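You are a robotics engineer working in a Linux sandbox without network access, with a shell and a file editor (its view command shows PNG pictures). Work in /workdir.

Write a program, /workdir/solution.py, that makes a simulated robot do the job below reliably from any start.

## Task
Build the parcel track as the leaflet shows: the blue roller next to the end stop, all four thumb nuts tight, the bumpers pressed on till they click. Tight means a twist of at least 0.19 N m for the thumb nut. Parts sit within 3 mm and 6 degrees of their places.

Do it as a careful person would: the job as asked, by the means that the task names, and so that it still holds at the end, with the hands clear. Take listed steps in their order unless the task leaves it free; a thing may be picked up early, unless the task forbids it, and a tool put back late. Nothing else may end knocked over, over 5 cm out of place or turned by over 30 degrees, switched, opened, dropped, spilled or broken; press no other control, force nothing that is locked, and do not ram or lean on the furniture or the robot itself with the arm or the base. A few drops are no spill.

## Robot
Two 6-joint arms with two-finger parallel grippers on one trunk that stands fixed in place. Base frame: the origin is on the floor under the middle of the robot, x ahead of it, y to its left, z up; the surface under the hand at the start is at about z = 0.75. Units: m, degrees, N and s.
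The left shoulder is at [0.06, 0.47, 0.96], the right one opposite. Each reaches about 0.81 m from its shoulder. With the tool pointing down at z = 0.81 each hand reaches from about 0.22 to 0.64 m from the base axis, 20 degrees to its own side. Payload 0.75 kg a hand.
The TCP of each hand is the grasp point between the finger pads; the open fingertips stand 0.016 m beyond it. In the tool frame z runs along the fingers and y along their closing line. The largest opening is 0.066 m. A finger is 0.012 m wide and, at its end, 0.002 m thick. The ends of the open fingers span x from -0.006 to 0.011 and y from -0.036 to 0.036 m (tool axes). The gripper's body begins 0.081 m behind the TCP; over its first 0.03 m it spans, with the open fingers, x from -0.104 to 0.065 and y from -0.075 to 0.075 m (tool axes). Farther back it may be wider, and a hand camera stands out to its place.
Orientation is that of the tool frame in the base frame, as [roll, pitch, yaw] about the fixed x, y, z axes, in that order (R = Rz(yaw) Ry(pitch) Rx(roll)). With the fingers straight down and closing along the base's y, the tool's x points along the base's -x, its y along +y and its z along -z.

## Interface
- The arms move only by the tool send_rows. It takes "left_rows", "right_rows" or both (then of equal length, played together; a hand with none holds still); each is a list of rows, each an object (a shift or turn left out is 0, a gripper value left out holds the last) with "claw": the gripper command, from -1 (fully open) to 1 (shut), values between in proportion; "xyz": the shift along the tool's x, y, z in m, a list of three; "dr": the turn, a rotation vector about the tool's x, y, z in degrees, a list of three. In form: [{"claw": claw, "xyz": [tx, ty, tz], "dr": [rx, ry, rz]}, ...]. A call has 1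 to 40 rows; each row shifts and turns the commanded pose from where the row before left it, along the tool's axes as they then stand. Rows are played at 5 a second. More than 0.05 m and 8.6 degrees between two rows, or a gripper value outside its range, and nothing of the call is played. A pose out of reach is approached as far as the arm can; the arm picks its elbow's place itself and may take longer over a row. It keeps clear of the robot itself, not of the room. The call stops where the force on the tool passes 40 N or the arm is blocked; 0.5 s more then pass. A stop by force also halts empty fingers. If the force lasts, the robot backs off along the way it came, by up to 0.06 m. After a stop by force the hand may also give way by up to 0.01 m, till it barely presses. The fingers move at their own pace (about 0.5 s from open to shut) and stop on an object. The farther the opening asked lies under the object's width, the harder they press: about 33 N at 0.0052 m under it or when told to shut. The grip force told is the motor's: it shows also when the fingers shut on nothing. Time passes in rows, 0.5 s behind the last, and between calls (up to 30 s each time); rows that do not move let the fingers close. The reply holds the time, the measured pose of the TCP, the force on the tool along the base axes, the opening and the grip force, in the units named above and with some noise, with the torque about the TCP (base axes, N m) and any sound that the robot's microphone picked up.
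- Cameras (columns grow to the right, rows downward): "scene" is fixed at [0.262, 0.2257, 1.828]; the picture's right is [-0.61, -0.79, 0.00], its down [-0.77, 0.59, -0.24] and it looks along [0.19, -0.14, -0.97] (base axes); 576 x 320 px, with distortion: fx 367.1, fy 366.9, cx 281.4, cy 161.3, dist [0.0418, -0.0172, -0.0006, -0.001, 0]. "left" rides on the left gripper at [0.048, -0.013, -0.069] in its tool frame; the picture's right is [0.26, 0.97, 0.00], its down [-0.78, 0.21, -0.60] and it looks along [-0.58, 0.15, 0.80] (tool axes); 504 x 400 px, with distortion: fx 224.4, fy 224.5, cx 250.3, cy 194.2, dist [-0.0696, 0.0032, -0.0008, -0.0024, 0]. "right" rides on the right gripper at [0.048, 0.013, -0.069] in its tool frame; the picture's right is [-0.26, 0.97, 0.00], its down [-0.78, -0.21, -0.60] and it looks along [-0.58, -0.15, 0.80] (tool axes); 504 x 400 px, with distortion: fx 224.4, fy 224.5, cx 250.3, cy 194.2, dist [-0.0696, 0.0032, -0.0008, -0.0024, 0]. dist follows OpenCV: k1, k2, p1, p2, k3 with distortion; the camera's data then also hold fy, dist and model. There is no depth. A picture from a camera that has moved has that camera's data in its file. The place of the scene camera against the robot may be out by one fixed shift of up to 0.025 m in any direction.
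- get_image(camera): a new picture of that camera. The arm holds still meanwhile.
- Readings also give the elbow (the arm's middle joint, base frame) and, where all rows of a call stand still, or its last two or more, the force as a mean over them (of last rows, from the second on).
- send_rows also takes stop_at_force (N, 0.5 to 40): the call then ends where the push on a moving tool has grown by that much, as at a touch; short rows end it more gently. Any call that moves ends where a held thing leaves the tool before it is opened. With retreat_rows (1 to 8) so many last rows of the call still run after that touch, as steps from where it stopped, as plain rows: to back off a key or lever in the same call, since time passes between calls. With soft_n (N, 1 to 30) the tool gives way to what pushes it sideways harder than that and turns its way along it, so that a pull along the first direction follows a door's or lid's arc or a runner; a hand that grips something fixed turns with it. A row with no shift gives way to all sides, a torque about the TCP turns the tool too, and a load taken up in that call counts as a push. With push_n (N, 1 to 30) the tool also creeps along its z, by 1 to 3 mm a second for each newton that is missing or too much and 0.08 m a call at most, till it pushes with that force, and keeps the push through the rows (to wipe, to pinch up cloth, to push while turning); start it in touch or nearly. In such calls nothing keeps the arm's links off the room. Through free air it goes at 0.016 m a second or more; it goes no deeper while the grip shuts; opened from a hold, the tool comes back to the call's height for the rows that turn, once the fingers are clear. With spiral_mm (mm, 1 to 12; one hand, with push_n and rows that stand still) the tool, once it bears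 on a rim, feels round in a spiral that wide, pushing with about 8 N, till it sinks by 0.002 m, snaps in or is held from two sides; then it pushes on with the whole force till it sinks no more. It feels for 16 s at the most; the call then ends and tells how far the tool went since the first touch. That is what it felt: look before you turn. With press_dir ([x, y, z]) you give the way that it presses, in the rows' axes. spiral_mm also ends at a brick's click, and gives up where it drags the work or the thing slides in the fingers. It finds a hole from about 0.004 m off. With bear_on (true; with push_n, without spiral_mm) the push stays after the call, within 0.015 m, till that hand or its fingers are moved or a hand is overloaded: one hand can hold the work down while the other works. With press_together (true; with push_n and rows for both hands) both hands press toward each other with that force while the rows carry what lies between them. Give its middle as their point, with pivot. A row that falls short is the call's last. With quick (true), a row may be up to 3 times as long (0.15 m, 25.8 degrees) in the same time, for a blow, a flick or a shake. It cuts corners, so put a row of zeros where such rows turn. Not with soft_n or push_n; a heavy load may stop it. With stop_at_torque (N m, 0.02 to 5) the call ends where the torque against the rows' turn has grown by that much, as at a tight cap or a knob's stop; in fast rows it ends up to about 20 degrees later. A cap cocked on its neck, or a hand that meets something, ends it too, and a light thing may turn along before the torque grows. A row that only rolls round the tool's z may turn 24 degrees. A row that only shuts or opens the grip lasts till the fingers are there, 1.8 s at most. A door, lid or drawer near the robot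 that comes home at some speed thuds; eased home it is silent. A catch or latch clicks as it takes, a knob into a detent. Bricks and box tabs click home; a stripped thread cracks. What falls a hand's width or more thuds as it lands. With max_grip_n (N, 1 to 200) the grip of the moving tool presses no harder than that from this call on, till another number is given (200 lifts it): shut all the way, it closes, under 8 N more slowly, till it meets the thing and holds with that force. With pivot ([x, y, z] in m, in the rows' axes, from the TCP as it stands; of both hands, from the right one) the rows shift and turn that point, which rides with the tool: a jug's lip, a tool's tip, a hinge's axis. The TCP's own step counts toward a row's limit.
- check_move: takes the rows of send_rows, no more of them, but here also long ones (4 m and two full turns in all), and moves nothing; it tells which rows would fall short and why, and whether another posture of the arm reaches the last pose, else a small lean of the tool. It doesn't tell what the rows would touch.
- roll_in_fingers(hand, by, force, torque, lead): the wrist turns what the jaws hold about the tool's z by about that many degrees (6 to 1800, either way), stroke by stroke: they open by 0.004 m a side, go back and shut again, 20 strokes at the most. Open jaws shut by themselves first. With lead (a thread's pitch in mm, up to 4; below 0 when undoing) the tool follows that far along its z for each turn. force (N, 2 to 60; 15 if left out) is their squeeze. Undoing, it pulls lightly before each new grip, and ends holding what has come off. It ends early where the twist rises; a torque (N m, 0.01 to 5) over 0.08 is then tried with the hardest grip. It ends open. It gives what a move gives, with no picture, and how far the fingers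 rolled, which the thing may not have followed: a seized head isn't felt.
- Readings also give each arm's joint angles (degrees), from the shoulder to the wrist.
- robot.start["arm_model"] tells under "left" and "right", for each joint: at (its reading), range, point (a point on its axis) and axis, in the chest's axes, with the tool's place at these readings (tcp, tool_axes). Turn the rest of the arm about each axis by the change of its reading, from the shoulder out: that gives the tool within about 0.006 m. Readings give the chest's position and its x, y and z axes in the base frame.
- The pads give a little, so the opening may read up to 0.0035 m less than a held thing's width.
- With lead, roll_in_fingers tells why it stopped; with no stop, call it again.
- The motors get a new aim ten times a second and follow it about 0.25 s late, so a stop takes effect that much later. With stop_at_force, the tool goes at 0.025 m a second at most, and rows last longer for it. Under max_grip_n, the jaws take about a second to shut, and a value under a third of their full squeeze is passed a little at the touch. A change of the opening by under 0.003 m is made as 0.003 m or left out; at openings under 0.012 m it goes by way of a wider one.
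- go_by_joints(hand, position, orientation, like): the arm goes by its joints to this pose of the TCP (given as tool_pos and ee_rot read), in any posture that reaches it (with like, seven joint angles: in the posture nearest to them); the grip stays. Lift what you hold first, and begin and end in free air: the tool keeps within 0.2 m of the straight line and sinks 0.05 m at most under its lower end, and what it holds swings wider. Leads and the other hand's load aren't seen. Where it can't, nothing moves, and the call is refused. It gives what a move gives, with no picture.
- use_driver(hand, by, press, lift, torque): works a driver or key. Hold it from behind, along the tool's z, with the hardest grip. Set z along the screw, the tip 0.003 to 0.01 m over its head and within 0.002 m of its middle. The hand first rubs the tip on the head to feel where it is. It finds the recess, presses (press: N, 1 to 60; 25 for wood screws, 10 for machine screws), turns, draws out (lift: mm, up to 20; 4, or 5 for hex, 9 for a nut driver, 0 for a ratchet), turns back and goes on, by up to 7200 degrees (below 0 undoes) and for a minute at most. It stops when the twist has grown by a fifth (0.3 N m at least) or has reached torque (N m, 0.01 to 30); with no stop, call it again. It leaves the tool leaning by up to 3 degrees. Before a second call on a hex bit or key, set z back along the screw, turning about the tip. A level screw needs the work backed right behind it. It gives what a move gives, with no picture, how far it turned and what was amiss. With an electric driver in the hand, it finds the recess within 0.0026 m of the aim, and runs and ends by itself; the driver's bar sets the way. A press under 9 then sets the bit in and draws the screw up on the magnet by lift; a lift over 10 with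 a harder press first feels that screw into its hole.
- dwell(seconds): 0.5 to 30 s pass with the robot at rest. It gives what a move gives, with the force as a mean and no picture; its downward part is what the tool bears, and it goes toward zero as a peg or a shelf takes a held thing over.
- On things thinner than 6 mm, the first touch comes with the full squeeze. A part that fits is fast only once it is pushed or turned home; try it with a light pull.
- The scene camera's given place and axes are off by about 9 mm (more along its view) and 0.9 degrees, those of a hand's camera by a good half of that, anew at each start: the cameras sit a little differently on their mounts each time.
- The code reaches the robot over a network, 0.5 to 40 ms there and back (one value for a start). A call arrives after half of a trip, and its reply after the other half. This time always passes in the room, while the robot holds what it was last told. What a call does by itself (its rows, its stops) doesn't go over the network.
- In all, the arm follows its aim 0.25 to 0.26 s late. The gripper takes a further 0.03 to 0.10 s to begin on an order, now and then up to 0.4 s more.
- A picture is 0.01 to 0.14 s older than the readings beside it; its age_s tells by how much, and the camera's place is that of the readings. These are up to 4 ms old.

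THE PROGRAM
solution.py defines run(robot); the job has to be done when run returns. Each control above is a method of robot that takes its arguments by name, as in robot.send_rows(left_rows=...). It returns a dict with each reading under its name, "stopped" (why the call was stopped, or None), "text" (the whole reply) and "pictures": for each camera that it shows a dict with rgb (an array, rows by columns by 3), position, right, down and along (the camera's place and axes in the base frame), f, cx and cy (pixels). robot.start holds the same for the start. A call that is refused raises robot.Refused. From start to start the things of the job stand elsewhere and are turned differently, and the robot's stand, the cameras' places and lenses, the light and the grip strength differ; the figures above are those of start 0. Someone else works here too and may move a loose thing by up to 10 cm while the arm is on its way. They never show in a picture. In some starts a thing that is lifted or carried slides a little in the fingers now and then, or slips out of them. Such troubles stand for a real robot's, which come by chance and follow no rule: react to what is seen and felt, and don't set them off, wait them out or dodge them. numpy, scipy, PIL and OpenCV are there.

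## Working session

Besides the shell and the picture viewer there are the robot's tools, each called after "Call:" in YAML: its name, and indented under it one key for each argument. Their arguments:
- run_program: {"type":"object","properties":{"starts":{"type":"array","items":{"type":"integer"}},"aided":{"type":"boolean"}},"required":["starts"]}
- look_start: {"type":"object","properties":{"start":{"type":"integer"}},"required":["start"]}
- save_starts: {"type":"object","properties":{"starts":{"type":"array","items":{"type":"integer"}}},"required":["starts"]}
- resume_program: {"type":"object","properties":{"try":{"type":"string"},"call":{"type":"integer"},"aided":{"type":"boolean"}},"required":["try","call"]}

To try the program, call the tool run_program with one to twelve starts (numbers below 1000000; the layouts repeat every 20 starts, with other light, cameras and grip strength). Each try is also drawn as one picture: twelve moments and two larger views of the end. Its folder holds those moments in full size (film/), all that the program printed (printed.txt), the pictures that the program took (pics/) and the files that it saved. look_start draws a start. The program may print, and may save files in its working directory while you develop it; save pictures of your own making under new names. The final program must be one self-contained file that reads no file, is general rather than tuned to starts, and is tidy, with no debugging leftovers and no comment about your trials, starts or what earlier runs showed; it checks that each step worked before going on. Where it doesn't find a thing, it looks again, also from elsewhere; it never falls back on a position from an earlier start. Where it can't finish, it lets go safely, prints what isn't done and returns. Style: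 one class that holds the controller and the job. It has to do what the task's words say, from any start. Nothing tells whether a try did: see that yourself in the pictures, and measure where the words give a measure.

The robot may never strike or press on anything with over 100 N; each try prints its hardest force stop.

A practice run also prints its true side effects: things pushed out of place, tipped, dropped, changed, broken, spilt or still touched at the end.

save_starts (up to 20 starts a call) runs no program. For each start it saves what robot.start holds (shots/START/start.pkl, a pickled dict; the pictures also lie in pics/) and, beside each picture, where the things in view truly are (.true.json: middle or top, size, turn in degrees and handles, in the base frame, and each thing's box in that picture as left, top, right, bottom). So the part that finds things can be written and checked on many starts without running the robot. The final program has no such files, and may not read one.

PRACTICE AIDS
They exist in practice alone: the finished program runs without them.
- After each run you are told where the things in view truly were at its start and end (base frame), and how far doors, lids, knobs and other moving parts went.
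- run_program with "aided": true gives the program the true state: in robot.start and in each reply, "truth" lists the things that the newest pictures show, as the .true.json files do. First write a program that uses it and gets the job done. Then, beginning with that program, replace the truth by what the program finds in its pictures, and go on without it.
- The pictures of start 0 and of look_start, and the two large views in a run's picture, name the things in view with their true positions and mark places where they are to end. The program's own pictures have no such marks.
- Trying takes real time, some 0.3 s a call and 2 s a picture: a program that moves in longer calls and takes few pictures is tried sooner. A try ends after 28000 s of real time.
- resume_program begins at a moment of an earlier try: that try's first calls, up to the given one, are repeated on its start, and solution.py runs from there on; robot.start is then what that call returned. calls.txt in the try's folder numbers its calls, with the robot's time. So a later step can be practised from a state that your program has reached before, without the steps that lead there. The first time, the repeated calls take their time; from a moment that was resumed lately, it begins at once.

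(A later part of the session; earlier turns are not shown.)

```bash
cd /workdir && cat src/e_core.py
```

```text
# ---------------------------------------------------------------- controller and job

SLACK = np.radians([0.1, 0.15, 0.2, 0.35, 0.3, 0.35])
SLIP, SHOVE = spread((5, 0.5, 4), (1, 8, 1)), spread((6, 6, 0.2), (0.2, 0.2, 5))
ASKEW, SIZE_DOUBT = spread((3, 3, 7), 3), 0.02
LINE_OF_SIGHT = unit((-0.3, 0, 1))
CELL, MARGINS = 0.0015, (0.0015, 0.003, 0.006, 0.012)
MAP_CORNER, MAP_SHAPE = np.array([0.0, -0.75]), (680, 1000)


class ParcelTrack:
    """Builds the parcel track.

    One Kalman filter holds the errors of both arms and of all cameras together with the poses of the frame and
    the parts; every picture is matched against the parts' edges and refines it. The arms are driven joint by
    joint with their friction allowed for. A step that fails raises RuntimeError."""

    def __init__(self, robot):
        self.robot = robot
        self.bodies, self.cov = {}, np.zeros((0, 0))
        self.q, self.aim, self.command, self.opening, self.claw, self.mount = {}, {}, {}, {}, {}, {}
        self.bias = {hand: np.zeros((2, 6)) for hand in HANDS}
        self.held, self.adrift = dict.fromkeys(HANDS), dict.fromkeys(HANDS, False)
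        self.heard, self.mirages, self.frame_seen = "", [], False
        self.read(robot.start)
        for hand in HANDS:
            given = make_view(robot.start["pictures"][hand])["given"]
            self.mount[hand] = inverse(self.reading(robot.start, hand)) @ given
            self.add(hand + " base", None, shoulder(hand), spread(2, 0.3))
            self.add(hand, hand + " base", None, np.diag(np.r_[np.radians([1.5, 1.5, 1.5, 3, 2, 3.5]), SLACK] ** 2), offset=np.zeros(12))
            self.add(hand + " camera", hand, self.mount[hand], spread(4.5, 0.4))
            self.claw[hand] = -1.0
        self.add("scene camera", None, make_view(robot.start["pictures"]["scene"])["given"], spread(12, 0.8))
        self.add("frame", None, pose((0.55, 0, RAIL_TOP)), np.zeros((6, 6)), solids=frame_solids())
        self.add("bench", None, self.where("frame"), np.zeros((6, 6)), solids=bench_solids())

    # ------------------------------------------------------------ where things are

    def add(self, name, parent, T, cov, **more):
        span = slice(len(self.cov), len(self.cov) + len(cov))
        self.cov = block_diag(self.cov, cov)
        self.bodies[name] = dict(parent=parent, pose=T, span=span, **more)

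    def put(self, name, parent, T, mm, degrees, axes=np.eye(3)):
        """Forget what was known of a part; it is now at T on parent, give or take so much along the axes."""
        body, P = self.bodies[name], self.where(parent)
        cov = spread(mm, degrees, P[:3, :3].T @ axes)
        spins = KINDS[body["kind"]]["spins"] if "kind" in body else None
        if spins is not None:
            axis = P[:3, :3].T @ T[:3, :3] @ spins
            keep = block_diag(np.eye(3), np.eye(3) - np.outer(axis, axis))
            cov = keep @ cov @ keep
        self.cov[body["span"]] = self.cov[:, body["span"]] = 0
        self.cov[body["span"], body["span"]] = cov
        body.update(parent=parent, pose=inverse(P) @ T)

    def locate(self, name):
        """A body's pose in the room, and how the filter's errors move it."""
        if name is None:
            return np.eye(4), np.zeros((6, len(self.cov)))
        body = self.bodies[name]
        P, G = self.locate(body["parent"])
        local, own = body["pose"], np.eye(6)
        if name in HANDS:
            local, J = chain(self.q[name] + self.offset(name))
            own = np.hstack([J, J])
        T = P @ local
        G = lever(T[:3, 3] - P[:3, 3]) @ G
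        G[:, body["span"]] += block_diag(P[:3, :3], P[:3, :3]) @ own
        return T, G

    def where(self, name):
        return self.locate(name)[0]

    def offset(self, hand):
        return self.bodies[hand]["offset"].reshape(2, 6).sum(0)

    def tool_at(self, hand, q):
        return self.bodies[hand + " base"]["pose"] @ chain(q + self.offset(hand))[0]

    def solve(self, hand, T):
        """The joint readings at which the tool truly is at T, or None."""
        q = joints_for(inverse(self.bodies[hand + " base"]["pose"]) @ T)
        if q is not None:
            q = q - self.offset(hand)
            if (q > JOINT_RANGE[0]).all() and (q < JOINT_RANGE[1]).all():
                return q

    def reach(self, hand, T, slack=0.004):
        """The joint readings for T or, where that is just out of reach, for a pose a little nearer."""
        inward = unit((shoulder(hand)[:3, 3] - T[:3, 3] + WRIST * T[:3, 2]) * (1, 1, 0))
        for shift in np.linspace(0, slack, 26):
            q = self.solve(hand, pose(shift * inward) @ T)
            if q is not None:
                return q
        raise RuntimeError(f"the {hand} arm cannot reach there")

    def parts(self, *kinds):
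        return [name for name, body in self.bodies.items()
                if body.get("kind") in (kinds or KINDS) and not body.get("lost")]

    def round(self, name):
        return KINDS[self.bodies[name]["kind"]]["spins"] is EZ

    def ends(self, name):
        """The two points of a part, in its own axes, at which it meets the frame."""
        return np.outer((-1, 1), EX) * min(STUD_Y, KINDS[self.bodies[name]["kind"]]["size"][0] / 2)

    def things(self, without=()):
        names = [name for name in ["frame"] + self.parts() if name not in without]
        return [(self.bodies[name]["solids"], self.where(name)) for name in names]

    def gripper(self, hand):
        return finger(1, self.opening[hand]) + finger(-1, self.opening[hand]) + palm(hand)

    def jostle(self):
        """The frame stands loose, so that work on it may have moved it a little."""
        span = self.bodies["frame"]["span"]
        self.cov[span, span] += spread((0.4, 0.4, 0), (0, 0, 0.12))

    # ------------------------------------------------------------ seeing

    def picture(self, eye):
        """A new picture, with a mask over what the grippers hide."""
        view = make_view(self.robot.get_image(camera=eye)["pictures"][eye])
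        if eye in HANDS:
            self.follow(eye, self.q[eye], view["given"] @ inverse(self.mount[eye]))
        view.update(name=eye + " camera", robot=np.zeros(view["rgb"].shape[:2], np.uint8),
                    grippers=[(self.gripper(hand), self.where(hand)) for hand in HANDS])
        to_camera = inverse(self.where(view["name"]))
        for solids, T in view["grippers"]:
            for solid in solids:
                corners = carry(to_camera @ T, solid["hull"])
                if (corners[:, 2] > 0.004).all() or len(solid["hull"]) > 8:
                    pixels = project(view, corners[corners[:, 2] > 0.004])
                    if len(pixels) > 2:
                        cv2.fillConvexPoly(view["robot"], cv2.convexHull(np.clip(pixels, -9000, 9000).astype(np.int32)), 1)
        view["robot"] = cv2.dilate(view["robot"], disc(4))
        return view

    def setting(self, view, name):
        """All else that may show around a body in a picture."""
        view["blind"] = view["robot"] * (self.bodies[name]["parent"] not in HANDS)
        return self.things([name]) + [(self.bodies["bench"]["solids"], self.where("bench"))] + view["grippers"]

    def measure(self, view, name, least=0.4, doubt=None, solids=None, others=None):
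        """Match a body's edges in a picture and let the filter learn from it; tells the share that matched.

        doubt is the covariance of a slip or shove, which is believed only where it explains more edges."""
        (camera, Gc), (T, Gt), body = self.locate(view["name"]), self.locate(name), self.bodies[name]
        H, span = Gt - lever(T[:3, 3] - camera[:3, 3]) @ Gc, body["span"]
        prior = H @ self.cov @ H.T + spread(0.15, 0.05)
        targets, others, shifted = [(solids or body["solids"], T)], others or self.setting(view, name), False
        fit = align(view, camera, targets, others, T[:3, 3], prior)
        if doubt is not None:
            wide = prior + H[:, span] @ doubt @ H[:, span].T
            rival = align(view, camera, targets, others, T[:3, 3], wide)
            shifted = rival["share"] > fit["share"] + 0.12 and rival["count"] > fit["count"] + 6
            fit, prior = (rival, wide) if shifted else (fit, prior)
        view.update(fit=fit, shifted=shifted)
        if fit["share"] < least or fit["count"] < 14:
            return 0.0
        if shifted:
            self.cov[span, span] += doubt
        ray = fit["middle"] - camera[:3, 3]
        self.learn(H, prior, fit, np.r_[ray, 0, 0, 0] * SIZE_DOUBT * ("kind" in body))
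        return fit["share"]

    def learn(self, H, prior, fit, unsure):
        """Update the filter from a fit that may be off by some multiple of the twist unsure."""
        information, sureness = fit["information"], np.linalg.inv(prior)
        evidence = (sureness + information) @ fit["twist"]
        discount = np.eye(6) - np.outer(information @ unsure, unsure) / (1 + unsure @ information @ unsure)
        after = np.linalg.inv(sureness + discount @ information)
        gain = self.cov @ H.T @ sureness
        self.cov -= gain @ (prior - after) @ gain.T
        self.cov = (self.cov + self.cov.T) / 2
        change = gain @ after @ discount @ evidence
        for body in self.bodies.values():
            if "offset" in body:
                body["offset"] += change[body["span"]]
            else:
                body["pose"] = motion(change[body["span"]], body["pose"][:3, 3]) @ body["pose"]

    def trace(self, view, name):
        """Look for a long part's ends all along its line, and take it to be there if they show clearly better."""
        body, camera, others = self.bodies[name], self.where(view["name"]), self.setting(view, name)
        best, first = (0.0, 0.0), view["fit"]
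        for shift in np.arange(-9, 10) * 0.012:
            T = self.where(name) @ pose(shift * EX)
            fit = align(view, camera, [(body["solids"], T)], others, T[:3, 3], spread((5, 1, 1), 0.4, T[:3, :3]), 200)
            if (fit["share"] > max(0.45, first["share"] + 0.1) and fit["ends"] > max(0.35, first["ends"] + 0.2)
                    and fit["count"] > 1.1 * first["count"] + 4):
                best = max(best, (fit["share"] + fit["ends"], shift + fit["twist"][:3] @ T[:3, 0]))
        if abs(best[1]) > 0.004:
            body["pose"] = body["pose"] @ pose(best[1] * EX)
            self.cov[body["span"], body["span"]] += spread((5, 0, 0), 0, body["pose"][:3, :3])
            return self.measure(view, name)

    def look(self, eye, name, wary=True):
        """Take a picture and measure the frame and a part in it; tells how well the part matched."""
        view = self.picture(eye)
        self.measure(view, "frame")
        self.frame_seen |= view["fit"]["share"] > 0.33
        share = self.measure(view, name, doubt=None if not wary else SLIP if name in self.held.values() else SHOVE)
        if wary and self.held[eye] != name and not self.round(name) and view["fit"]["ends"] < 0.4:
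            share = self.trace(view, name) or share
            share = share if view["fit"]["ends"] > 0.2 else min(share, 0.45)
        return share

    # ------------------------------------------------------------ moving

    @staticmethod
    def reading(reply, hand):
        return pose(reply[hand + "_tool_pos"],
                    Rotation.from_euler("xyz", reply[hand + "_ee_rot"], degrees=True).as_matrix())

    def follow(self, hand, q, T):
        """Take over joint readings, sharpened by the finer reading T of the tool's pose."""
        tool, J = chain(q)
        weight = np.array([1 / 0.00012] * 3 + [1 / 0.0007] * 3)
        miss = difference(inverse(shoulder(hand)) @ T, tool)
        q = q + np.linalg.lstsq(np.vstack([J * weight[:, None], np.eye(6) / 0.0007]),
                                np.r_[miss * weight, np.zeros(6)], rcond=None)[0]
        if hand in self.bodies:
            body = self.bodies[hand]
            slack = slice(body["span"].start + 6, body["span"].stop)
            fade = np.exp(-np.linalg.norm(q - self.q[hand]) / np.radians(40))
            body["offset"][6:] *= fade
            self.cov[slack] *= fade
            self.cov[:, slack] *= fade
            self.cov[slack, slack] += (1 - fade ** 2) * np.diag(SLACK ** 2)
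        self.q[hand] = q

    def read(self, reply):
        for hand in HANDS:
            q = np.radians(np.delete(reply[hand + "_joint angles"], 2)) * SENSE[hand]
            self.follow(hand, q, self.reading(reply, hand))
            self.opening[hand] = reply[hand + "_opening"]
        self.last = reply
        self.heard += "".join(line for line in reply["text"].lower().splitlines() if "heard" in line)

    def band(self, hand, q):
        return friction_band(q) + self.bias[hand]

    def jump(self, hand, q):
        """Go by joints, which also tells anew what the arm is commanded to."""
        aim = q - self.band(hand, q).mean(0)
        T = shoulder(hand) @ chain(aim)[0]
        self.read(self.robot.go_by_joints(
            hand=hand, position=T[:3, 3].tolist(), like=np.insert(np.degrees(aim) * SENSE[hand], 2, 0).tolist(),
            orientation=Rotation.from_matrix(T[:3, :3]).as_euler("xyz", degrees=True).tolist()))
        self.believe(hand, aim)
        self.adrift[hand] = False

    def believe(self, hand, aim):
        self.aim[hand], self.command[hand] = aim, chain(aim)[0]

    def send(self, hand, aims, claws=None, free=True):
        """Play joint commands as rows, one or more for each, rounded as the robot rounds them.

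        Being stopped is a failure only where the way should have been free."""
        rows, aim, T = [], self.aim[hand], self.command[hand]
        for goal, claw in zip(aims, claws or [None] * len(aims)):
            goal = np.r_[goal[:2], max(goal[2], STRAIGHTEST), goal[3:]]
            whole = difference(chain(goal)[0], chain(aim)[0])
            n = int(max(np.linalg.norm(whole[:3]) / 0.044, np.linalg.norm(whole[3:]) / 0.14)) + 1
            self.claw[hand] = float(self.claw[hand] if claw is None else claw)
            for aim in np.linspace(aim, goal, n + 1)[1:]:
                step = inverse(T) @ chain(aim)[0] if np.abs(whole).max() > 1e-9 else np.eye(4)
                xyz, dr = np.round(step[:3, 3], 4), np.round(np.degrees(rotvec(step[:3, :3])), 2)
                T = T @ motion(np.r_[xyz, np.radians(dr)])
                rows.append(dict(xyz=xyz.tolist(), dr=dr.tolist(), claw=self.claw[hand]))
        for first in range(0, len(rows), 40):
            self.read(self.robot.send_rows(**{hand + "_rows": rows[first:first + 40]}))
            self.adrift[hand] |= bool(self.last["stopped"]) or "out of reach" in self.last["text"]
            if self.last["stopped"]:
                self.believe(hand, self.q[hand])
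                if free:
                    raise RuntimeError(f"the {hand} arm was stopped: {self.last['stopped']}")
                return
        self.aim[hand], self.command[hand] = aim, T

    def lead(self, hand, path, start=None, aim=None):
        """Commands that drag the joints along a path against their friction, and the way each moved last."""
        at = self.q[hand] if start is None else start
        aim, way, aims = self.aim[hand] if aim is None else aim, np.zeros(6), []
        for q in path:
            moves = np.abs(q - at) > DEAD_ZONE
            turned = np.where(moves, np.sign(q - at), way)
            low, high = self.band(hand, q)
            lag = np.where(turned > 0, low, high)
            ready = np.where(turned != way, at - lag, aim)
            if len(path) > 1 and not aims and np.abs(ready - aim).max() > 0.004:
                aims.append(ready)
            at, way = np.where(moves, q, at), turned
            aim = np.where(way != 0, at - lag, aim)
            aims.append(aim)
        return aims, way

    def drive(self, hand, path, free=True, claw=None, pause=0):
        """Follow a path of joint readings, after so many rows' pause for the fingers. In free air, the miss tells
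        the joints' friction or, once the robot has cut a command short, what the arm is commanded to."""
        aims, way = self.lead(hand, path)
        aims = [self.aim[hand]] * pause + aims + aims[-1:]
        self.send(hand, aims, [claw] * len(aims), free)
        miss = (self.q[hand] - path[-1]) * (way != 0)
        if free and self.adrift[hand]:
            self.believe(hand, self.aim[hand] + 0.8 * miss)
        elif free and np.degrees(path[-1][2]) > STRAIGHT + 22:
            self.bias[hand] += np.clip(miss, -0.009, 0.009) * np.where(way > 0, [[0.3], [0.12]], [[0.12], [0.3]])
            self.bias[hand] = np.clip(self.bias[hand], -0.03, 0.03)

    def line(self, hand, A, B, step):
        """Joint readings along the straight way from pose A to pose B."""
        twist = difference(B, A)
        n = int(max(np.linalg.norm(twist[:3]), 0.2 * np.linalg.norm(twist[3:])) / step) + 1
        path = [self.solve(hand, motion(twist * s, A[:3, 3]) @ A) for s in np.arange(1, n) / n]
        return [q for q in path if q is not None] + [self.reach(hand, B)]

    def glide(self, hand, T, step=0.008, free=True, claw=None):
        self.drive(hand, self.line(hand, self.where(hand), T, step), free, claw)

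    def miss(self, hand, T):
        """How far the fingers, or the ends of what they hold, are from where they would be with the tool at T."""
        points, name = 0.03 * np.array([EX, -EX, EY, -EY]), self.held[hand]
        if name:
            points = carry(self.bodies[name]["pose"], self.ends(name))
        return np.linalg.norm((carry(T, points) - carry(self.where(hand), points)) * (1, 1, 0.3), axis=1).max()

    def settle(self, hand, T, tolerance=0.0012, tries=5):
        """Correct the tool's pose till it is at T."""
        for _ in range(tries):
            if self.miss(hand, T) > tolerance:
                self.glide(hand, T, 0.005)

    def press(self, hand, newtons):
        """Bear down on what the hand is blocked by, and ease what it feels of a sideways push."""
        felt = np.r_[self.last[hand + "_contact_force"], self.last[hand + "_torque"]]
        excess = (felt - np.r_[newtons * EZ, 0, 0, 0]) * (0.6, 0.6, 1, 0.3, 0.3, 0.3)
        aims = list(self.aim[hand] + np.outer((0.35, 0.7, 1, 1), chain(self.q[hand])[1].T @ excess / STIFFNESS))
        self.send(hand, aims, free=False)

    def relax(self, hand):
        """Stop bearing on anything, without moving."""
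        self.send(hand, [self.q[hand] - self.band(hand, self.q[hand]).mean(0)] * 2, free=False)

    def comes_up(self, hand):
        """Whether the hand, with what it holds, follows a light pull upward."""
        low = self.where(hand)[2, 3]
        self.glide(hand, raised(self.where(hand), 0.005), 0.003, free=False)
        return self.where(hand)[2, 3] > low + 0.002

    def jaws(self, hand, opening):
        self.send(hand, [self.aim[hand]] * 3, [claw_for(opening)] * 3)

    # ------------------------------------------------------------ keeping clear

    def relief(self, without=()):
        """Height maps of all that stands on the bench, grown by each of the margins."""
        without = [*without, *self.held.values()]
        behind = MAP_CORNER[0] + CELL * np.arange(MAP_SHAPE[0]) - self.where("bench")[0, 3]
        profile = np.interp(behind, [0.121, 0.122, 0.151, 0.153, 0.175, 0.28], [0, 0.027, 0.027, 0.105, 0.105, 0.4])
        heights = np.repeat(MAT_TOP + profile[:, None], MAP_SHAPE[1], 1).astype(np.float32)
        for solids, T in self.things(without):
            for solid in solids:
                cells = (carry(T, solid["hull"])[:, :2] - MAP_CORNER) / CELL
                (i, j), (k, m) = np.clip([cells.min(0), cells.max(0) + 2], 0, MAP_SHAPE).astype(int)
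                spots = np.moveaxis(np.mgrid[i:k, j:m], 0, -1).reshape(-1, 2) * CELL + MAP_CORNER
                eye = np.r_[T[:2, 3], 100.0]
                rays = np.c_[spots - eye[:2], np.full(len(spots), RAIL_TOP - 100)] / (100 - RAIL_TOP)
                tops = 100 - cast([([solid], T)], eye, rays)[0].reshape(k - i, m - j)
                heights[i:k, j:m] = np.maximum(heights[i:k, j:m], tops)
        return np.stack([cv2.dilate(heights, disc(round(margin / CELL))) + margin for margin in MARGINS], -1)

    @staticmethod
    def intrusion(relief, points):
        """How deep the points reach into each margin."""
        i, j = np.clip(np.round((points[:, :2] - MAP_CORNER) / CELL).astype(int), 0, np.subtract(MAP_SHAPE, 1)).T
        return np.maximum(relief[i, j] - points[:, 2:], 0).max(0)

    @staticmethod
    def fingers_skin(opening):
        one = FINGER_SKIN + (0, opening / 2, 0)
        return np.vstack([one, one * (1, -1, 1)])

    def effort(self, hand, T, relief=None, opening=0.066):
        """How awkward a tool pose is: stretched arm, strained wrist, tight space. Infinite where it won't do."""
        q = self.solve(hand, T)
        if q is None:
            return np.inf
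        bend, roll, pitch, twist = np.degrees(q[2:]) - (STRAIGHT, 0, 0, 0)
        if bend < 19.5 or pitch < 12 or abs(twist) > 160 or abs(roll) > 135:
            return np.inf
        cost = (max(0, 45 - bend) / 18) ** 2 + (max(0, 28 - bend) / 2.5) ** 2
        cost += (max(0, 40 - pitch) / 15) ** 2 + (twist / 140) ** 6 + (roll / 110) ** 4
        if T[0, 3] < TRUNK_FRONT + 0.16:
            points = carry(shoulder(hand) @ chain(q)[0], np.vstack([PALM_SKIN[hand], self.fingers_skin(opening)[::9]]))
            clearance = np.maximum(points[:, 0] - TRUNK_FRONT, points[:, 2] - TRUNK_TOP).min()
            cost += (max(0, 0.02 - clearance) / 0.008) ** 2 if clearance > -0.005 else np.inf
        if relief is not None:
            tips = self.intrusion(relief, carry(T, self.fingers_skin(opening)))
            body = self.intrusion(relief, carry(T, PALM_SKIN[hand]))
            if tips[0] > 0.0005 or body[1] > 0:
                return np.inf
            cost += np.minimum(tips / 0.003, 1) @ (0, 2, 0.4, 0) + np.minimum(body / 0.005, 1) @ (0, 0, 3, 1)
        return cost

    def travel(self, hand, T, claw=None):
        """Take the tool to T over everything in between, no higher than need be."""
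        goal, start, relief, name = self.reach(hand, T, 0.01), self.where(hand), self.relief(), self.held[hand]
        cloud = [self.fingers_skin(self.opening[hand])[::2], PALM_SKIN[hand]]
        if name:
            cloud.append(carry(self.bodies[name]["pose"], skin(self.bodies[name]["solids"], 0.005)))
        elif claw is not None:
            cloud.append(self.fingers_skin(0.033 * (1 - claw))[::2])
        cloud = np.vstack(cloud)

        def sweep(a, b):
            poses = [self.tool_at(hand, q) for q in np.linspace(a, b, 7)]
            size = sum(max(np.linalg.norm(d[:3]) / 0.03, np.linalg.norm(d[3:]) / 0.1)
                       for d in map(difference, poses[1:], poses))
            n = int(1.15 * size) + 2
            return [a + (b - a) * (s - np.sin(2 * np.pi * s) / 12) for s in np.arange(1, n + 1) / n]

        for height in min(start[2, 3], T[2, 3]) + np.arange(0, 0.3, 0.012):
            first, second = (self.reach(hand, raised(A, max(0, height - A[2, 3])), 0.1) for A in (start, T))
            depth = np.array([self.intrusion(relief, carry(self.tool_at(hand, q), cloud))
                              for q in np.linspace(first, second, 2 * len(sweep(first, second)) + 1)])
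            short = np.abs(second - first).max() < 0.12
            if not depth[:, 2 if short else 3].any():
                corners = [self.q[hand], first, second, goal]
                legs = [sweep(a, b) for a, b in zip(corners, corners[1:]) if np.abs(b - a).max() > 0.002]
                path = [q for leg in legs for q in leg + leg[-1:]] + [goal]
                return self.drive(hand, path, claw=claw)
        raise RuntimeError(f"the {hand} arm finds no free way")

    def home(self, hand):
        return pose((0.3, 0.56 * SIDE[hand], 0.95), turn(EZ, 15 * SIDE[hand]) @ DOWN)

    def at_home(self, hand):
        return np.linalg.norm(self.where(hand)[:3, 3] - self.home(hand)[:3, 3]) < 0.05

    def park(self, hand):
        if not self.at_home(hand):
            self.travel(hand, self.home(hand))
        if self.adrift[hand]:
            self.jump(hand, self.solve(hand, self.home(hand)))
```

```bash
cd /workdir && sed -n 1,240p src/f_job.py
```

```text
    # ------------------------------------------------------------ finding things

    def find_fingers(self, hand):
        """Find out how the hand camera sits against the fingers."""
        for attempt, opening in enumerate((0.066, 0.04, 0.066, 0.05, 0.066, 0.04)):
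            if attempt in (2, 4):
                self.jump(hand, self.solve(hand, self.home(hand) @ pose(rotation=turn(EY, -12 * attempt))))
            self.jaws(hand, opening)
            view = self.picture(hand)
            backdrop = [([box((-9, 9), (-9, 9), (0.3, 0.4), "table", edges=False)], self.where(hand))]
            tips = [finger(side, self.opening[hand])[0] for side in (1, -1)]
            share = self.measure(view, hand, 0.75, solids=tips, others=backdrop)
            if share and attempt % 2:
                return self.jaws(hand, 0.066)
        raise RuntimeError(f"the {hand} camera does not show its fingers")

    def gaze(self, hand, target, distance, heading, pitch):
        """The tool pose from which the hand camera looks at a point past the fingertips."""
        R = turn(EZ, heading) @ turn(EY, -pitch) @ DOWN
        return pose(target - R @ (self.mount[hand][:3, 3] + distance * LINE_OF_SIGHT), R)

    def scan(self, view, solids, height, region, yaws, cell=0.002):
        camera = self.where(view["name"])
        return search(view, camera, solids, height, region, yaws, view["robot"], cell)

    def find_frame(self):
        """Find the frame from above or, failing that, with a hand camera."""
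        frame = self.bodies["frame"]
        for eye in ("scene", "scene", "left", "right"):
            if eye in HANDS:
                self.jump(eye, self.solve(eye, pose((0.36, 0.1 * SIDE[eye], 1.05), DOWN)))
            view = self.picture(eye)
            region = ((0.35, 0.75), (-0.25, 0.25))
            found = False
            for _, T in self.scan(view, frame["solids"], RAIL_TOP, region, range(-15, 16, 3), 0.004)[:3]:
                if not found:
                    self.put("frame", None, T, (15, 15, 0.2), (0.05, 0.05, 1.5))
                    if not self.parts():
                        self.bodies["bench"]["pose"] = T
                    found = self.measure(view, "frame", 0.4)
            if eye in HANDS:
                self.jump(eye, self.solve(eye, self.home(eye)))
            if found:
                return
        raise RuntimeError("the frame is nowhere to be seen")

    def face(self, hand, target, distance, axis=EZ, without=()):
        """Point the hand camera at something, across a level axis if one is given, from where the arm is at ease
        and clear of the other hand. Tells the pose taken, which differs from those without, or None."""
        relief, tool, gripper = self.relief(), self.where(other(hand)), self.gripper(other(hand))
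        cloud, options = np.vstack([self.fingers_skin(0.066)[::6], PALM_SKIN[hand][::2]]), []
        for more, heading, pitch in itertools.product(np.arange(5) * 0.03, range(-120, 121, 12), range(0, 61, 10)):
            T = self.gaze(hand, target, distance + more, heading, pitch)
            ray = T[:3, :3] @ LINE_OF_SIGHT
            if SIDE[hand] * ray[1] < 0.2 and all(ray @ U[:3, :3] @ LINE_OF_SIGHT < 0.9 for U in without):
                cost = 30 * more + 9 * (ray[:2] @ axis[:2]) ** 2 + 25 * (ray[2] + 0.65) ** 2
                options.append((cost + self.effort(hand, T), T))
        for cost, T in sorted(options, key=cheapest):
            if np.isfinite(cost) and self.effort(hand, T, relief) < self.effort(hand, T) + 0.5:
                way = [self.tool_at(hand, q) for q in np.linspace(self.solve(hand, T), self.q[hand], 8)[:5]]
                if all(gap(gripper, carry(inverse(raised(tool, height)) @ U, cloud)) > 0.03
                       for U in way for height in (0, -0.04, 0.02)):
                    self.travel(hand, T, claw=-1)
                    return T

    def spot(self, view, kinds=tuple(KINDS), region=None):
        """Enter the parts of these kinds that show in a picture and that are not known yet."""
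        from_above = view["name"] == "scene camera"
        if region is None:
            region = self.where("frame")[:2, 3:] + ((-0.262, 0.11), (-0.44, 0.44))
        for kind in sorted(kinds, key=["stop", "guide", "blue", "steel", "bumper", "nut"].index):
            shape = KINDS[kind]
            if len(self.parts(kind)) == shape["count"]:
                continue
            yaws = [0] if shape["spins"] is EZ else range(0, 180, 5 if kind == "guide" else 10)
            for score, T in self.scan(view, shape["solids"], MAT_TOP + shape["size"][2] / 2, region, yaws, 0.0025):
                refuted = from_above and any(k == kind and np.linalg.norm(T[:3, 3] - at) < 0.015 for k, at in self.mirages)
                if score < (shape["score"] if from_above else 0.45) or len(self.parts(kind)) == shape["count"]:
                    break
                if not refuted and not self.taken(kind, T):
                    name = self.enter(kind, T)
                    if not from_above:
                        self.bodies[name]["lost"] = not self.measure(view, name)
                    elif kind != "steel":
                        self.measure(view, name)

    def taken(self, kind, T):
        """Whether a part at T would lie where something else is known to be."""
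        spine = carry(T, np.outer(np.linspace(-0.4, 0.4, 9), EX) * KINDS[kind]["size"][0])
        sizes = [(0.168, 0.4, 0)] + [KINDS[self.bodies[name]["kind"]]["size"] for name in self.parts()]
        return any((np.abs(carry(inverse(level(U, "frame")), spine)[:, :2]) < np.array(size[:2]) / 2 + 0.008).all(1).any()
                   for (_, U), size in zip(self.things(), sizes))

    def enter(self, kind, T):
        name = next((name for name, body in self.bodies.items() if body.get("kind") == kind and body["lost"]),
                    f"{kind} {len(self.parts(kind)) + 1}")
        if name not in self.bodies:
            self.add(name, None, T, np.zeros((6, 6)), kind=kind, solids=KINDS[kind]["solids"])
        self.bodies[name].update(lost=False, fitted=False)
        self.put(name, None, T, (7, 7, 0.3), (0.3, 0.3, 4))
        return name

    def learn_arm(self, hand):
        """Look at the frame from several sides, which tells the arm's errors."""
        F, side, seen = self.where("frame"), SIDE[hand], 0
        for x, y, distance, heading, pitch in ((-0.03, 0.03, 0.3, -15, 10), (-0.04, 0.08, 0.2, -55, 5),
                                               (-0.02, 0.1, 0.18, 10, 35), (-0.04, 0.02, 0.17, -45, 40),
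                                               (-0.06, 0.13, 0.16, -95, 25)):
            T = self.gaze(hand, carry(F, (x, side * y, 0)), distance, side * heading, pitch)
            while self.effort(hand, T) > 3 and T[0, 3] > 0.2:
                T = pose((-0.015, 0.008 * side, 0)) @ T
            if self.solve(hand, T) is not None:
                self.travel(hand, T)
                view = self.picture(hand)
                seen += bool(self.measure(view, "frame", 0.45))
        if seen < 2:
            raise RuntimeError(f"the {hand} camera cannot make out the frame")

    def prepare(self):
        for hand in HANDS:
            self.jump(hand, self.solve(hand, self.home(hand)))
        for hand in HANDS:
            self.find_fingers(hand)
        self.find_frame()
        for hand in HANDS[::-1]:
            self.learn_arm(hand)
            self.park(hand)
        self.bodies["bench"]["pose"] = self.where("frame")
        self.spot(self.picture("scene"))

    # ------------------------------------------------------------ picking and placing

    def grasps(self, kind, passing=False, roll=0):
        """Grasps to choose from, the easiest first; for passing a part on, only such as leave room on it."""
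        offsets = dict(stop=(0, 0.025, 0.05), guide=(0, 0.025, 0.045, 0.065), nut=(0,), bumper=(0,)).get(
            kind, (0, 0.012, 0.024, 0.036))
        rises = dict(steel=(0, 0.003), blue=(0, 0.003), nut=(0, 0.003, 0.006)).get(kind, (0,))
        leans = [*range(0, 45, 5), *np.arange(45, 59, 2.5)] if KINDS[kind]["spins"] is EZ else range(0, 51, 10)
        options = [((lean / 35) ** 2 + (offset / 0.03) ** 2 + rise / 0.003,
                    raised(grasp(kind, lean, -offset - (kind == "nut") * rise / 3, r), rise))
                   for lean in leans for offset in offsets for rise in rises for r in {roll, -roll}
                   if not passing or (lean >= 20 and offset >= offsets[2])]
        return sorted(options, key=cheapest)

    def room(self, kind, G=np.eye(4)):
        """The opening with which the fingers come to a part and leave it."""
        return self.width(kind, G) + (0.008 if KINDS[kind]["spins"] is EX else 0.011)

    @staticmethod
    def width(kind, G):
        """How wide a part is between the fingers of a grasp."""
        size = KINDS[kind]["size"]
        return size[1] if KINDS[kind]["spins"] is not None else size[1] * abs(G[1, 1]) + size[2] * abs(G[2, 1])

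    def stance(self, hand, kind, T, G, relief):
        """The least awkward way for a hand with grasp G to have a part at T: its effort, and the part's pose."""
        options, opening = [], self.room(kind, G)
        for S in variants(kind):
            cost = self.effort(hand, T @ S @ G, None, opening) + (np.arccos(np.clip(S[2, 2], -1, 1)) / 0.4) ** 2
            if np.isfinite(cost) and self.solve(hand, T @ S @ raised(G, 0.035)) is not None:
                options.append((cost, T @ S))
        best = (np.inf, None)
        for cost, U in sorted(options, key=cheapest):
            if cost < best[0]:
                cost += self.effort(hand, U @ G, relief, opening) - self.effort(hand, U @ G, None, opening)
                best = min(best, (cost, U), key=cheapest)
        return best

    def plan(self, hand, name, places, **which):
        """The best grasp for having a part at all of these places: its effort, itself, and the part's first pose."""
        kind, relief, best = self.bodies[name]["kind"], self.relief([name]), (np.inf, None, None)
        for cost, G in self.grasps(kind, **which):
            for T in places[::-1]:
                if cost < best[0]:
                    more, U = self.stance(hand, kind, T, G, relief)
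                    cost += more
            if cost < best[0]:
                best = (cost, G, U)
        return best

    def lying(self, name):
        return level(self.where(name), self.bodies[name]["kind"])

    def axis(self, name):
        """The direction of a long part's length, or of a round part's bore."""
        return self.where(name)[:3, 2 if KINDS[self.bodies[name]["kind"]]["spins"] is EZ else 0]

    def holds(self, hand, name):
        width = self.width(self.bodies[name]["kind"], inverse(self.where(name)) @ self.where(hand))
        return width - 0.0045 < self.opening[hand] < width + 0.003

    def grip(self, hand, name, G, back):
        """From a look at a part, close in on it along back and take it with grasp G."""
        opening = self.room(self.bodies[name]["kind"], G)
        self.glide(hand, self.where(name) @ pose(0.022 * back) @ G, claw=claw_for(opening))
        self.settle(hand, self.where(name) @ pose(0.022 * back) @ G, 0.0015)
        self.glide(hand, self.where(name) @ G, 0.005)
        self.settle(hand, self.where(name) @ G, 0.0012, 3)
        self.jaws(hand, 0)
        if not self.holds(hand, name):
            if self.opening[hand] < 0.002 and self.bodies[name]["parent"] is None:
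                self.mirages.append((self.bodies[name]["kind"], self.where(name)[:3, 3]))
            self.jaws(hand, opening)
            self.glide(hand, self.where(name) @ pose(0.035 * back) @ G)
            raise RuntimeError(f"the grip on {name} failed")

    def seize(self, hand, name, G, U):
        """Go to a part that is at U, look at it, from the side too if it shows badly, and shut the fingers on it."""
        body, poses = self.bodies[name], []
        body["pose"] = inverse(self.where(body["parent"])) @ U
        self.travel(hand, U @ raised(G, 0.035), claw=-1)
        seen = self.look(hand, name)
        while seen < 0.5 and len(poses) < 2:
            T = self.face(hand, self.where(name)[:3, 3], 0.16, self.axis(name), poses)
            if T is None:
                break
            poses.append(T)
            seen = max(seen, self.look(hand, name))
        if not seen:
            body["lost"] = True
            self.mirages.append((body["kind"], U[:3, 3]))
            raise RuntimeError(f"{name} is not where it was")
        if self.miss(hand, self.where(name) @ raised(G, 0.035)) > 0.012:
            self.travel(hand, self.where(name) @ raised(G, 0.035))
            self.look(hand, name)
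        self.grip(hand, name, G, EZ)

    def pick(self, hand, name, G, U):
        if self.bodies[name]["parent"] is None:
            self.bodies[name]["rest"] = U
        self.seize(hand, name, G, U)
        self.attach(hand, name)
        self.glide(hand, raised(self.where(hand), 0.03))

    def meeting(self, giver, name, grip, G):
        """Where a long part can pass from grasp grip to the other hand's grasp G: the effort, the part's pose,
        and the turn between the two hands' ideas of its axes."""
        kind, relief, best = self.bodies[name]["kind"], self.relief([name]), (np.inf, None, None)
        facing = turn(EZ, 180 * (G[0, 3] * grip[0, 3] > 0))
        cloud = np.vstack([self.fingers_skin(0.066), self.fingers_skin(self.room(kind, G)), PALM_SKIN[other(giver)]])
```

```bash
cd /workdir && sed -n 240,470p src/f_job.py
```

```text
        cloud = np.vstack([self.fingers_skin(0.066), self.fingers_skin(self.room(kind, G)), PALM_SKIN[other(giver)]])
        gripper = finger(1, self.width(kind, grip)) + finger(-1, self.width(kind, grip)) + palm(giver)
        spins = []
        for spin in range(-80, 81, 10) if KINDS[kind]["spins"] is EX else [0]:
            S = pose(rotation=facing @ turn(EX, spin))
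            clearance = min(gap(gripper, carry(inverse(grip) @ S @ G @ pose((0, 0, -back)), cloud))
                            for back in (0, 0.02, 0.04))
            spins += [(max(0, 0.025 - clearance) / 0.005, S)] * int(clearance > 0.008)
        surface = skin(KINDS[kind]["solids"], 0.008)
        for yaw, y, height, x, roll in itertools.product((0, -20, 20), (0, -0.07, 0.07), (0.05, 0.07, 0.09),
                                                         (0.13, 0.17, 0.22), range(-50, 51, 10)):
            R = turn(EZ, yaw + 90 * SIDE[giver] * np.sign(grip[0, 3])) @ turn(EX, roll)
            H = pose((self.where("frame")[0, 3] - x, y, MAT_TOP + height), R)
            base = 15 * height + abs(yaw) / 30 + abs(y) * 7 + 3 * (H @ grip)[2, 1] ** 2
            if base < best[0] and not self.intrusion(relief, carry(H, surface)).any():
                base += self.effort(giver, H @ grip, relief, 0.05)
                for cost, S in spins:
                    cost += base + 3 * (H @ S @ G)[2, 1] ** 2
                    if cost < best[0]:
                        best = min(best, (cost + self.effort(other(giver), H @ S @ G, relief, 0.05), H, S),
                                   key=cheapest)
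        return best

    def hand_over(self, giver, taker, name, G):
        """Pass a long part from hand to hand, low over the mat; G is the taker's grasp."""
        body = self.bodies[name]
        grip = inverse(body["pose"])
        cost, H, S = self.meeting(giver, name, grip, G)
        if H is None:
            raise RuntimeError(f"the hands cannot meet to pass {name} on")
        self.travel(giver, H @ grip)
        self.look(giver, name)
        body["pose"] = body["pose"] @ S
        hover = self.where(name) @ G @ pose((0, 0, -0.04))
        self.travel(taker, pose((0, 0.07 * SIDE[taker], 0)) @ hover, claw=-1)
        self.glide(taker, hover, 0.015)
        if not self.look(taker, name):
            self.glide(taker, pose((0, 0.07 * SIDE[taker], 0)) @ hover, 0.015)
            raise RuntimeError(f"{name} does not show in the other hand")
        self.grip(taker, name, G, -G[:3, 2])
        self.jaws(giver, self.opening[giver] + 0.018)
        self.held[giver] = None
        self.attach(taker, name)
        self.glide(giver, self.where(giver) @ pose((0, 0, -0.035)))
        self.glide(giver, pose((0, 0.07 * SIDE[giver], 0.01)) @ self.where(giver), 0.02)
        self.park(giver)

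    def fetch(self, name, goal, hands=HANDS):
        """Get a part into a hand that can bring it to the goal, and tell which that is."""
        kind, here = self.bodies[name]["kind"], self.lying(name)
        direct = {hand: self.plan(hand, name, [here, goal]) for hand in hands}
        hand = min(hands, key=lambda h: direct[h][0])
        ways = [(direct[hand][0], hand, None)]
        if direct[hand][0] > 4 and KINDS[kind]["spins"] is not EZ:
            for giver, taker in (HANDS, HANDS[::-1]):
                first = self.plan(giver, name, [here], passing=True)
                for roll in (0, 43) if kind == "guide" and first[1] is not None else (0,):
                    second = self.plan(taker, name, [goal], passing=True, roll=roll)
                    cost = first[0] / 2 + second[0] + roll / 15
                    if cost < min(ways, key=cheapest)[0]:
                        cost += self.meeting(giver, name, first[1], second[1])[0] / 3
                        ways.append((cost, taker, (giver, first, second)))
        cost, hand, passing = min(ways, key=cheapest)
        if not np.isfinite(cost):
            raise RuntimeError(f"neither hand can bring {name} to its place")
        picker, first = passing[:2] if passing else (hand, direct[hand])
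        self.park(other(picker))
        self.pick(picker, name, *first[1:])
        if passing:
            self.hand_over(picker, hand, name, passing[2][1])
        return hand

    def attach(self, hand, name):
        """The fingers have shut on a part, which centres it and squares it to them."""
        tool = self.where(hand)
        local = inverse(tool) @ self.where(name)
        along = self.axis(name) @ tool[:3, :3]
        square = Rotation.align_vectors([along * (1, 0, 1)], [along])[0].as_matrix()
        local = pose(local[:3, 3] * (1, 0, 1), square @ local[:3, :3])
        self.put(name, hand, tool @ local, (1.2, 0.4, 1.2), (0.8, 2, 0.8), tool[:3, :3])
        self.held[hand] = name

    def release(self, hand, name, parent, T):
        """Let go of a part that is to come to rest at T, and draw back."""
        kind, G = self.bodies[name]["kind"], inverse(self.bodies[name]["pose"])
        up = unit(np.cross(self.where(name)[:3, 0], self.where(hand)[:3, 1])) if KINDS[kind]["spins"] is not EZ else EZ
        self.relax(hand)
        self.jaws(hand, self.room(kind, G))
        self.held[hand] = None
        self.put(name, parent, T, 1.5, 1.2)
        self.glide(hand, pose(0.035 * up * np.sign(up[2])) @ self.where(hand), 0.006)

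    def line_up(self, hand, name, seat, entry, U=None):
        """Bring a held part just over its seat; returns the tool's pose for a shift of the part from that seat.

        The other hand's camera comes to watch a long part from the side."""
        body = self.bodies[name]
        for relief in (self.relief(), self.relief() - 0.004, None):
            if U is None:
                U = self.stance(hand, body["kind"], self.where("frame") @ seat, inverse(body["pose"]), relief)[1]
        if U is None:
            raise RuntimeError(f"the {hand} hand cannot bring {name} to its place")
        turned = inverse(self.where("frame")) @ U

        def over(height, aside=(0, 0)):
            return self.where("frame") @ pose((*aside, height)) @ turned @ inverse(body["pose"])

        self.travel(hand, over(entry + 0.016))
        if KINDS[body["kind"]]["spins"] is not EZ:
            self.face(other(hand), self.landmark(other(hand), name, seat), 0.17, self.axis(name))
        self.frame_seen = False
        for attempt in range(3):
            self.watch(hand, name)
            if self.miss(hand, over(entry + 0.006)) < 0.002:
                break
            if not attempt:
                self.settle(hand, over(entry + 0.013), 0.003, 1)
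            self.glide(hand, over(entry + 0.006), 0.005)
            self.settle(hand, over(entry + 0.006))
        if not self.frame_seen:
            raise RuntimeError("the frame is not where it was")
        return over

    def landmark(self, hand, name, seat):
        """The point to look at when a part goes into its seat: its middle or, of a guide, the hand's own end."""
        own_end = SIDE[hand] * STUD_Y * (self.bodies[name]["kind"] == "guide")
        return carry(self.where("frame"), seat[:3, 3] + (0, own_end, 0.01))

    def watch(self, hand, name, touched=False):
        """Look how a held part sits in the fingers and over the frame; a touch may have turned it in them."""
        if not self.holds(hand, name):
            raise RuntimeError(f"{name} has slipped out of the {hand} hand")
        body, attended = self.bodies[name], not self.at_home(other(hand))
        if touched or attended:
            swing = lever(body["pose"][:3, 3] - (0, 0, 0.011))
            play = spread((1, 0, 0.7) if attended else (0.3, 0, 0.3), (0, 2 if touched else 1, 0))
            self.cov[body["span"], body["span"]] += swing @ play @ swing.T
        from_aside = attended and self.look(other(hand), name)
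        self.look(hand, name, wary=not from_aside)

    def ends_over(self, name, seat):
        """Where a part's two ends are from the middle of its seat, in the frame's axes."""
        return carry(inverse(self.where("frame")) @ self.where(name), self.ends(name)) - seat[:3, 3]

    def height_over(self, name, seat):
        return self.ends_over(name, seat)[:, 2].max()

    def lower(self, hand, name, seat, over, height, aside):
        """Whether a held part goes down to a height over its seat."""
        self.glide(hand, over(height - 0.0045, aside), 0.004, free=False)
        self.watch(hand, name, touched=True)
        return self.height_over(name, seat) < height

    def thread(self, hand, name, seat, entry, heights):
        """Lower a held part into its seat by stages. Where it lands on the rim, lift it and try a little aside;
        a part that spans the rails also gives way to the rail on which one end has caught."""
        over, shift = self.line_up(hand, name, seat, entry), 0.0
        spans = self.bodies[name]["kind"] in ("steel", "blue", "stop")
        for attempt in range(14):
            aside = beside(attempt) * (0.3 if spans else 1, 1) + (shift, 0)
            self.settle(hand, over(entry + 0.004, aside), 0.001)
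            if all(self.lower(hand, name, seat, over, height, aside * (height == heights[0])) for height in heights):
                return
            low, high = sorted(self.ends_over(name, seat), key=lambda end: end[2])
            if spans and high[2] > low[2] + 0.003:
                shift = np.clip(shift - 0.0011 * np.sign(high[0]), -0.003, 0.003)
            self.glide(hand, raised(self.where(hand), entry + 0.004 - (low[2] + high[2]) / 2), 0.005, free=False)
            self.glide(hand, over(entry + 0.008), 0.005)
            self.watch(hand, name, touched=True)
        raise RuntimeError(f"{name} does not go into its place")

    def sits(self, name, seat):
        """Whether both ends of a part are at their places in a seat."""
        ends = carry(inverse(seat) @ inverse(self.where("frame")) @ self.where(name), self.ends(name))
        if KINDS[self.bodies[name]["kind"]]["spins"] is EZ:
            return np.linalg.norm(ends.mean(0)) < 0.004
        return (np.abs(np.abs(ends) - np.abs(self.ends(name))) < (0.004, 0.003, 0.0027)).all()

    def confirm(self, hand, name, seat):
        """See that a part sits in its seat, if need be from other sides too."""
        if not self.at_home(other(hand)):
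            hand = other(hand)
        poses, seated = [], self.where("frame") @ seat
        for attempt in range(3):
            if attempt:
                self.park(other(hand))
                T = self.face(hand, self.landmark(hand, name, seat), 0.15, self.axis(name), poses)
                poses += [] if T is None else [T]
            view = self.picture(hand)
            self.measure(view, "frame")
            self.put(name, "frame", self.where("frame") @ seat, 1.0, 0.6)
            if self.measure(view, name, 0.45, ASKEW):
                seated = self.where(name)
                if self.sits(name, seat):
                    self.put(name, "frame", self.where("frame") @ seat, 1.0, 0.6)
                    self.bodies[name]["fitted"] = True
                    return
        self.put(name, "frame", seated, 3, 2)
        raise RuntimeError(f"{name} does not sit in its place")

    def set_down(self, hand, name, next_grasp=None):
        """Lay a held part on a free spot of the mat, which suits the (hand, grasp) that is to take it next."""
        body, relief, best = self.bodies[name], self.relief(), (np.inf, None, 0)
        kind, G = body["kind"], inverse(body["pose"])
        shape = KINDS[kind]
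        footprint = skin(shape["solids"], 0.005) * (1, 1, 0) + (0, 0, 0.0125 - shape["size"][2] / 2)
        spots = [self.where("frame") @ pose((x, y, MAT_TOP - RAIL_TOP + shape["size"][2] / 2), turn(EZ, 90))
                 for x in np.arange(-0.14, -0.25, -0.021) for y in np.arange(-0.24, 0.25, 0.04)]
        spots = [T for T in spots if not self.intrusion(relief, carry(T, footprint)).any()]
        for drop in (0, 0.006, 0.012, 0.02):
            for T in [body["rest"]] if kind == "stop" else spots:
                if best[1] is None or best[2] == drop:
                    cost, U = self.stance(hand, kind, raised(T, drop), G, relief)
                    if next_grasp and cost < best[0]:
                        cost += min(99, self.stance(next_grasp[0], kind, T, next_grasp[1], relief)[0])
                    best = min(best, (cost, U, drop), key=cheapest)
        _, U, drop = best
        if U is None:
            raise RuntimeError(f"there is no room to put {name} down")
        self.travel(hand, raised(U, 0.03) @ G)
        self.watch(hand, name)
        self.glide(hand, raised(U, -0.002) @ inverse(body["pose"]), 0.004, free=False)
        self.release(hand, name, None, pose(np.r_[self.where(name)[:2, 3], U[2, 3] - drop], U[:3, :3]))
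        self.look(hand, name)
```

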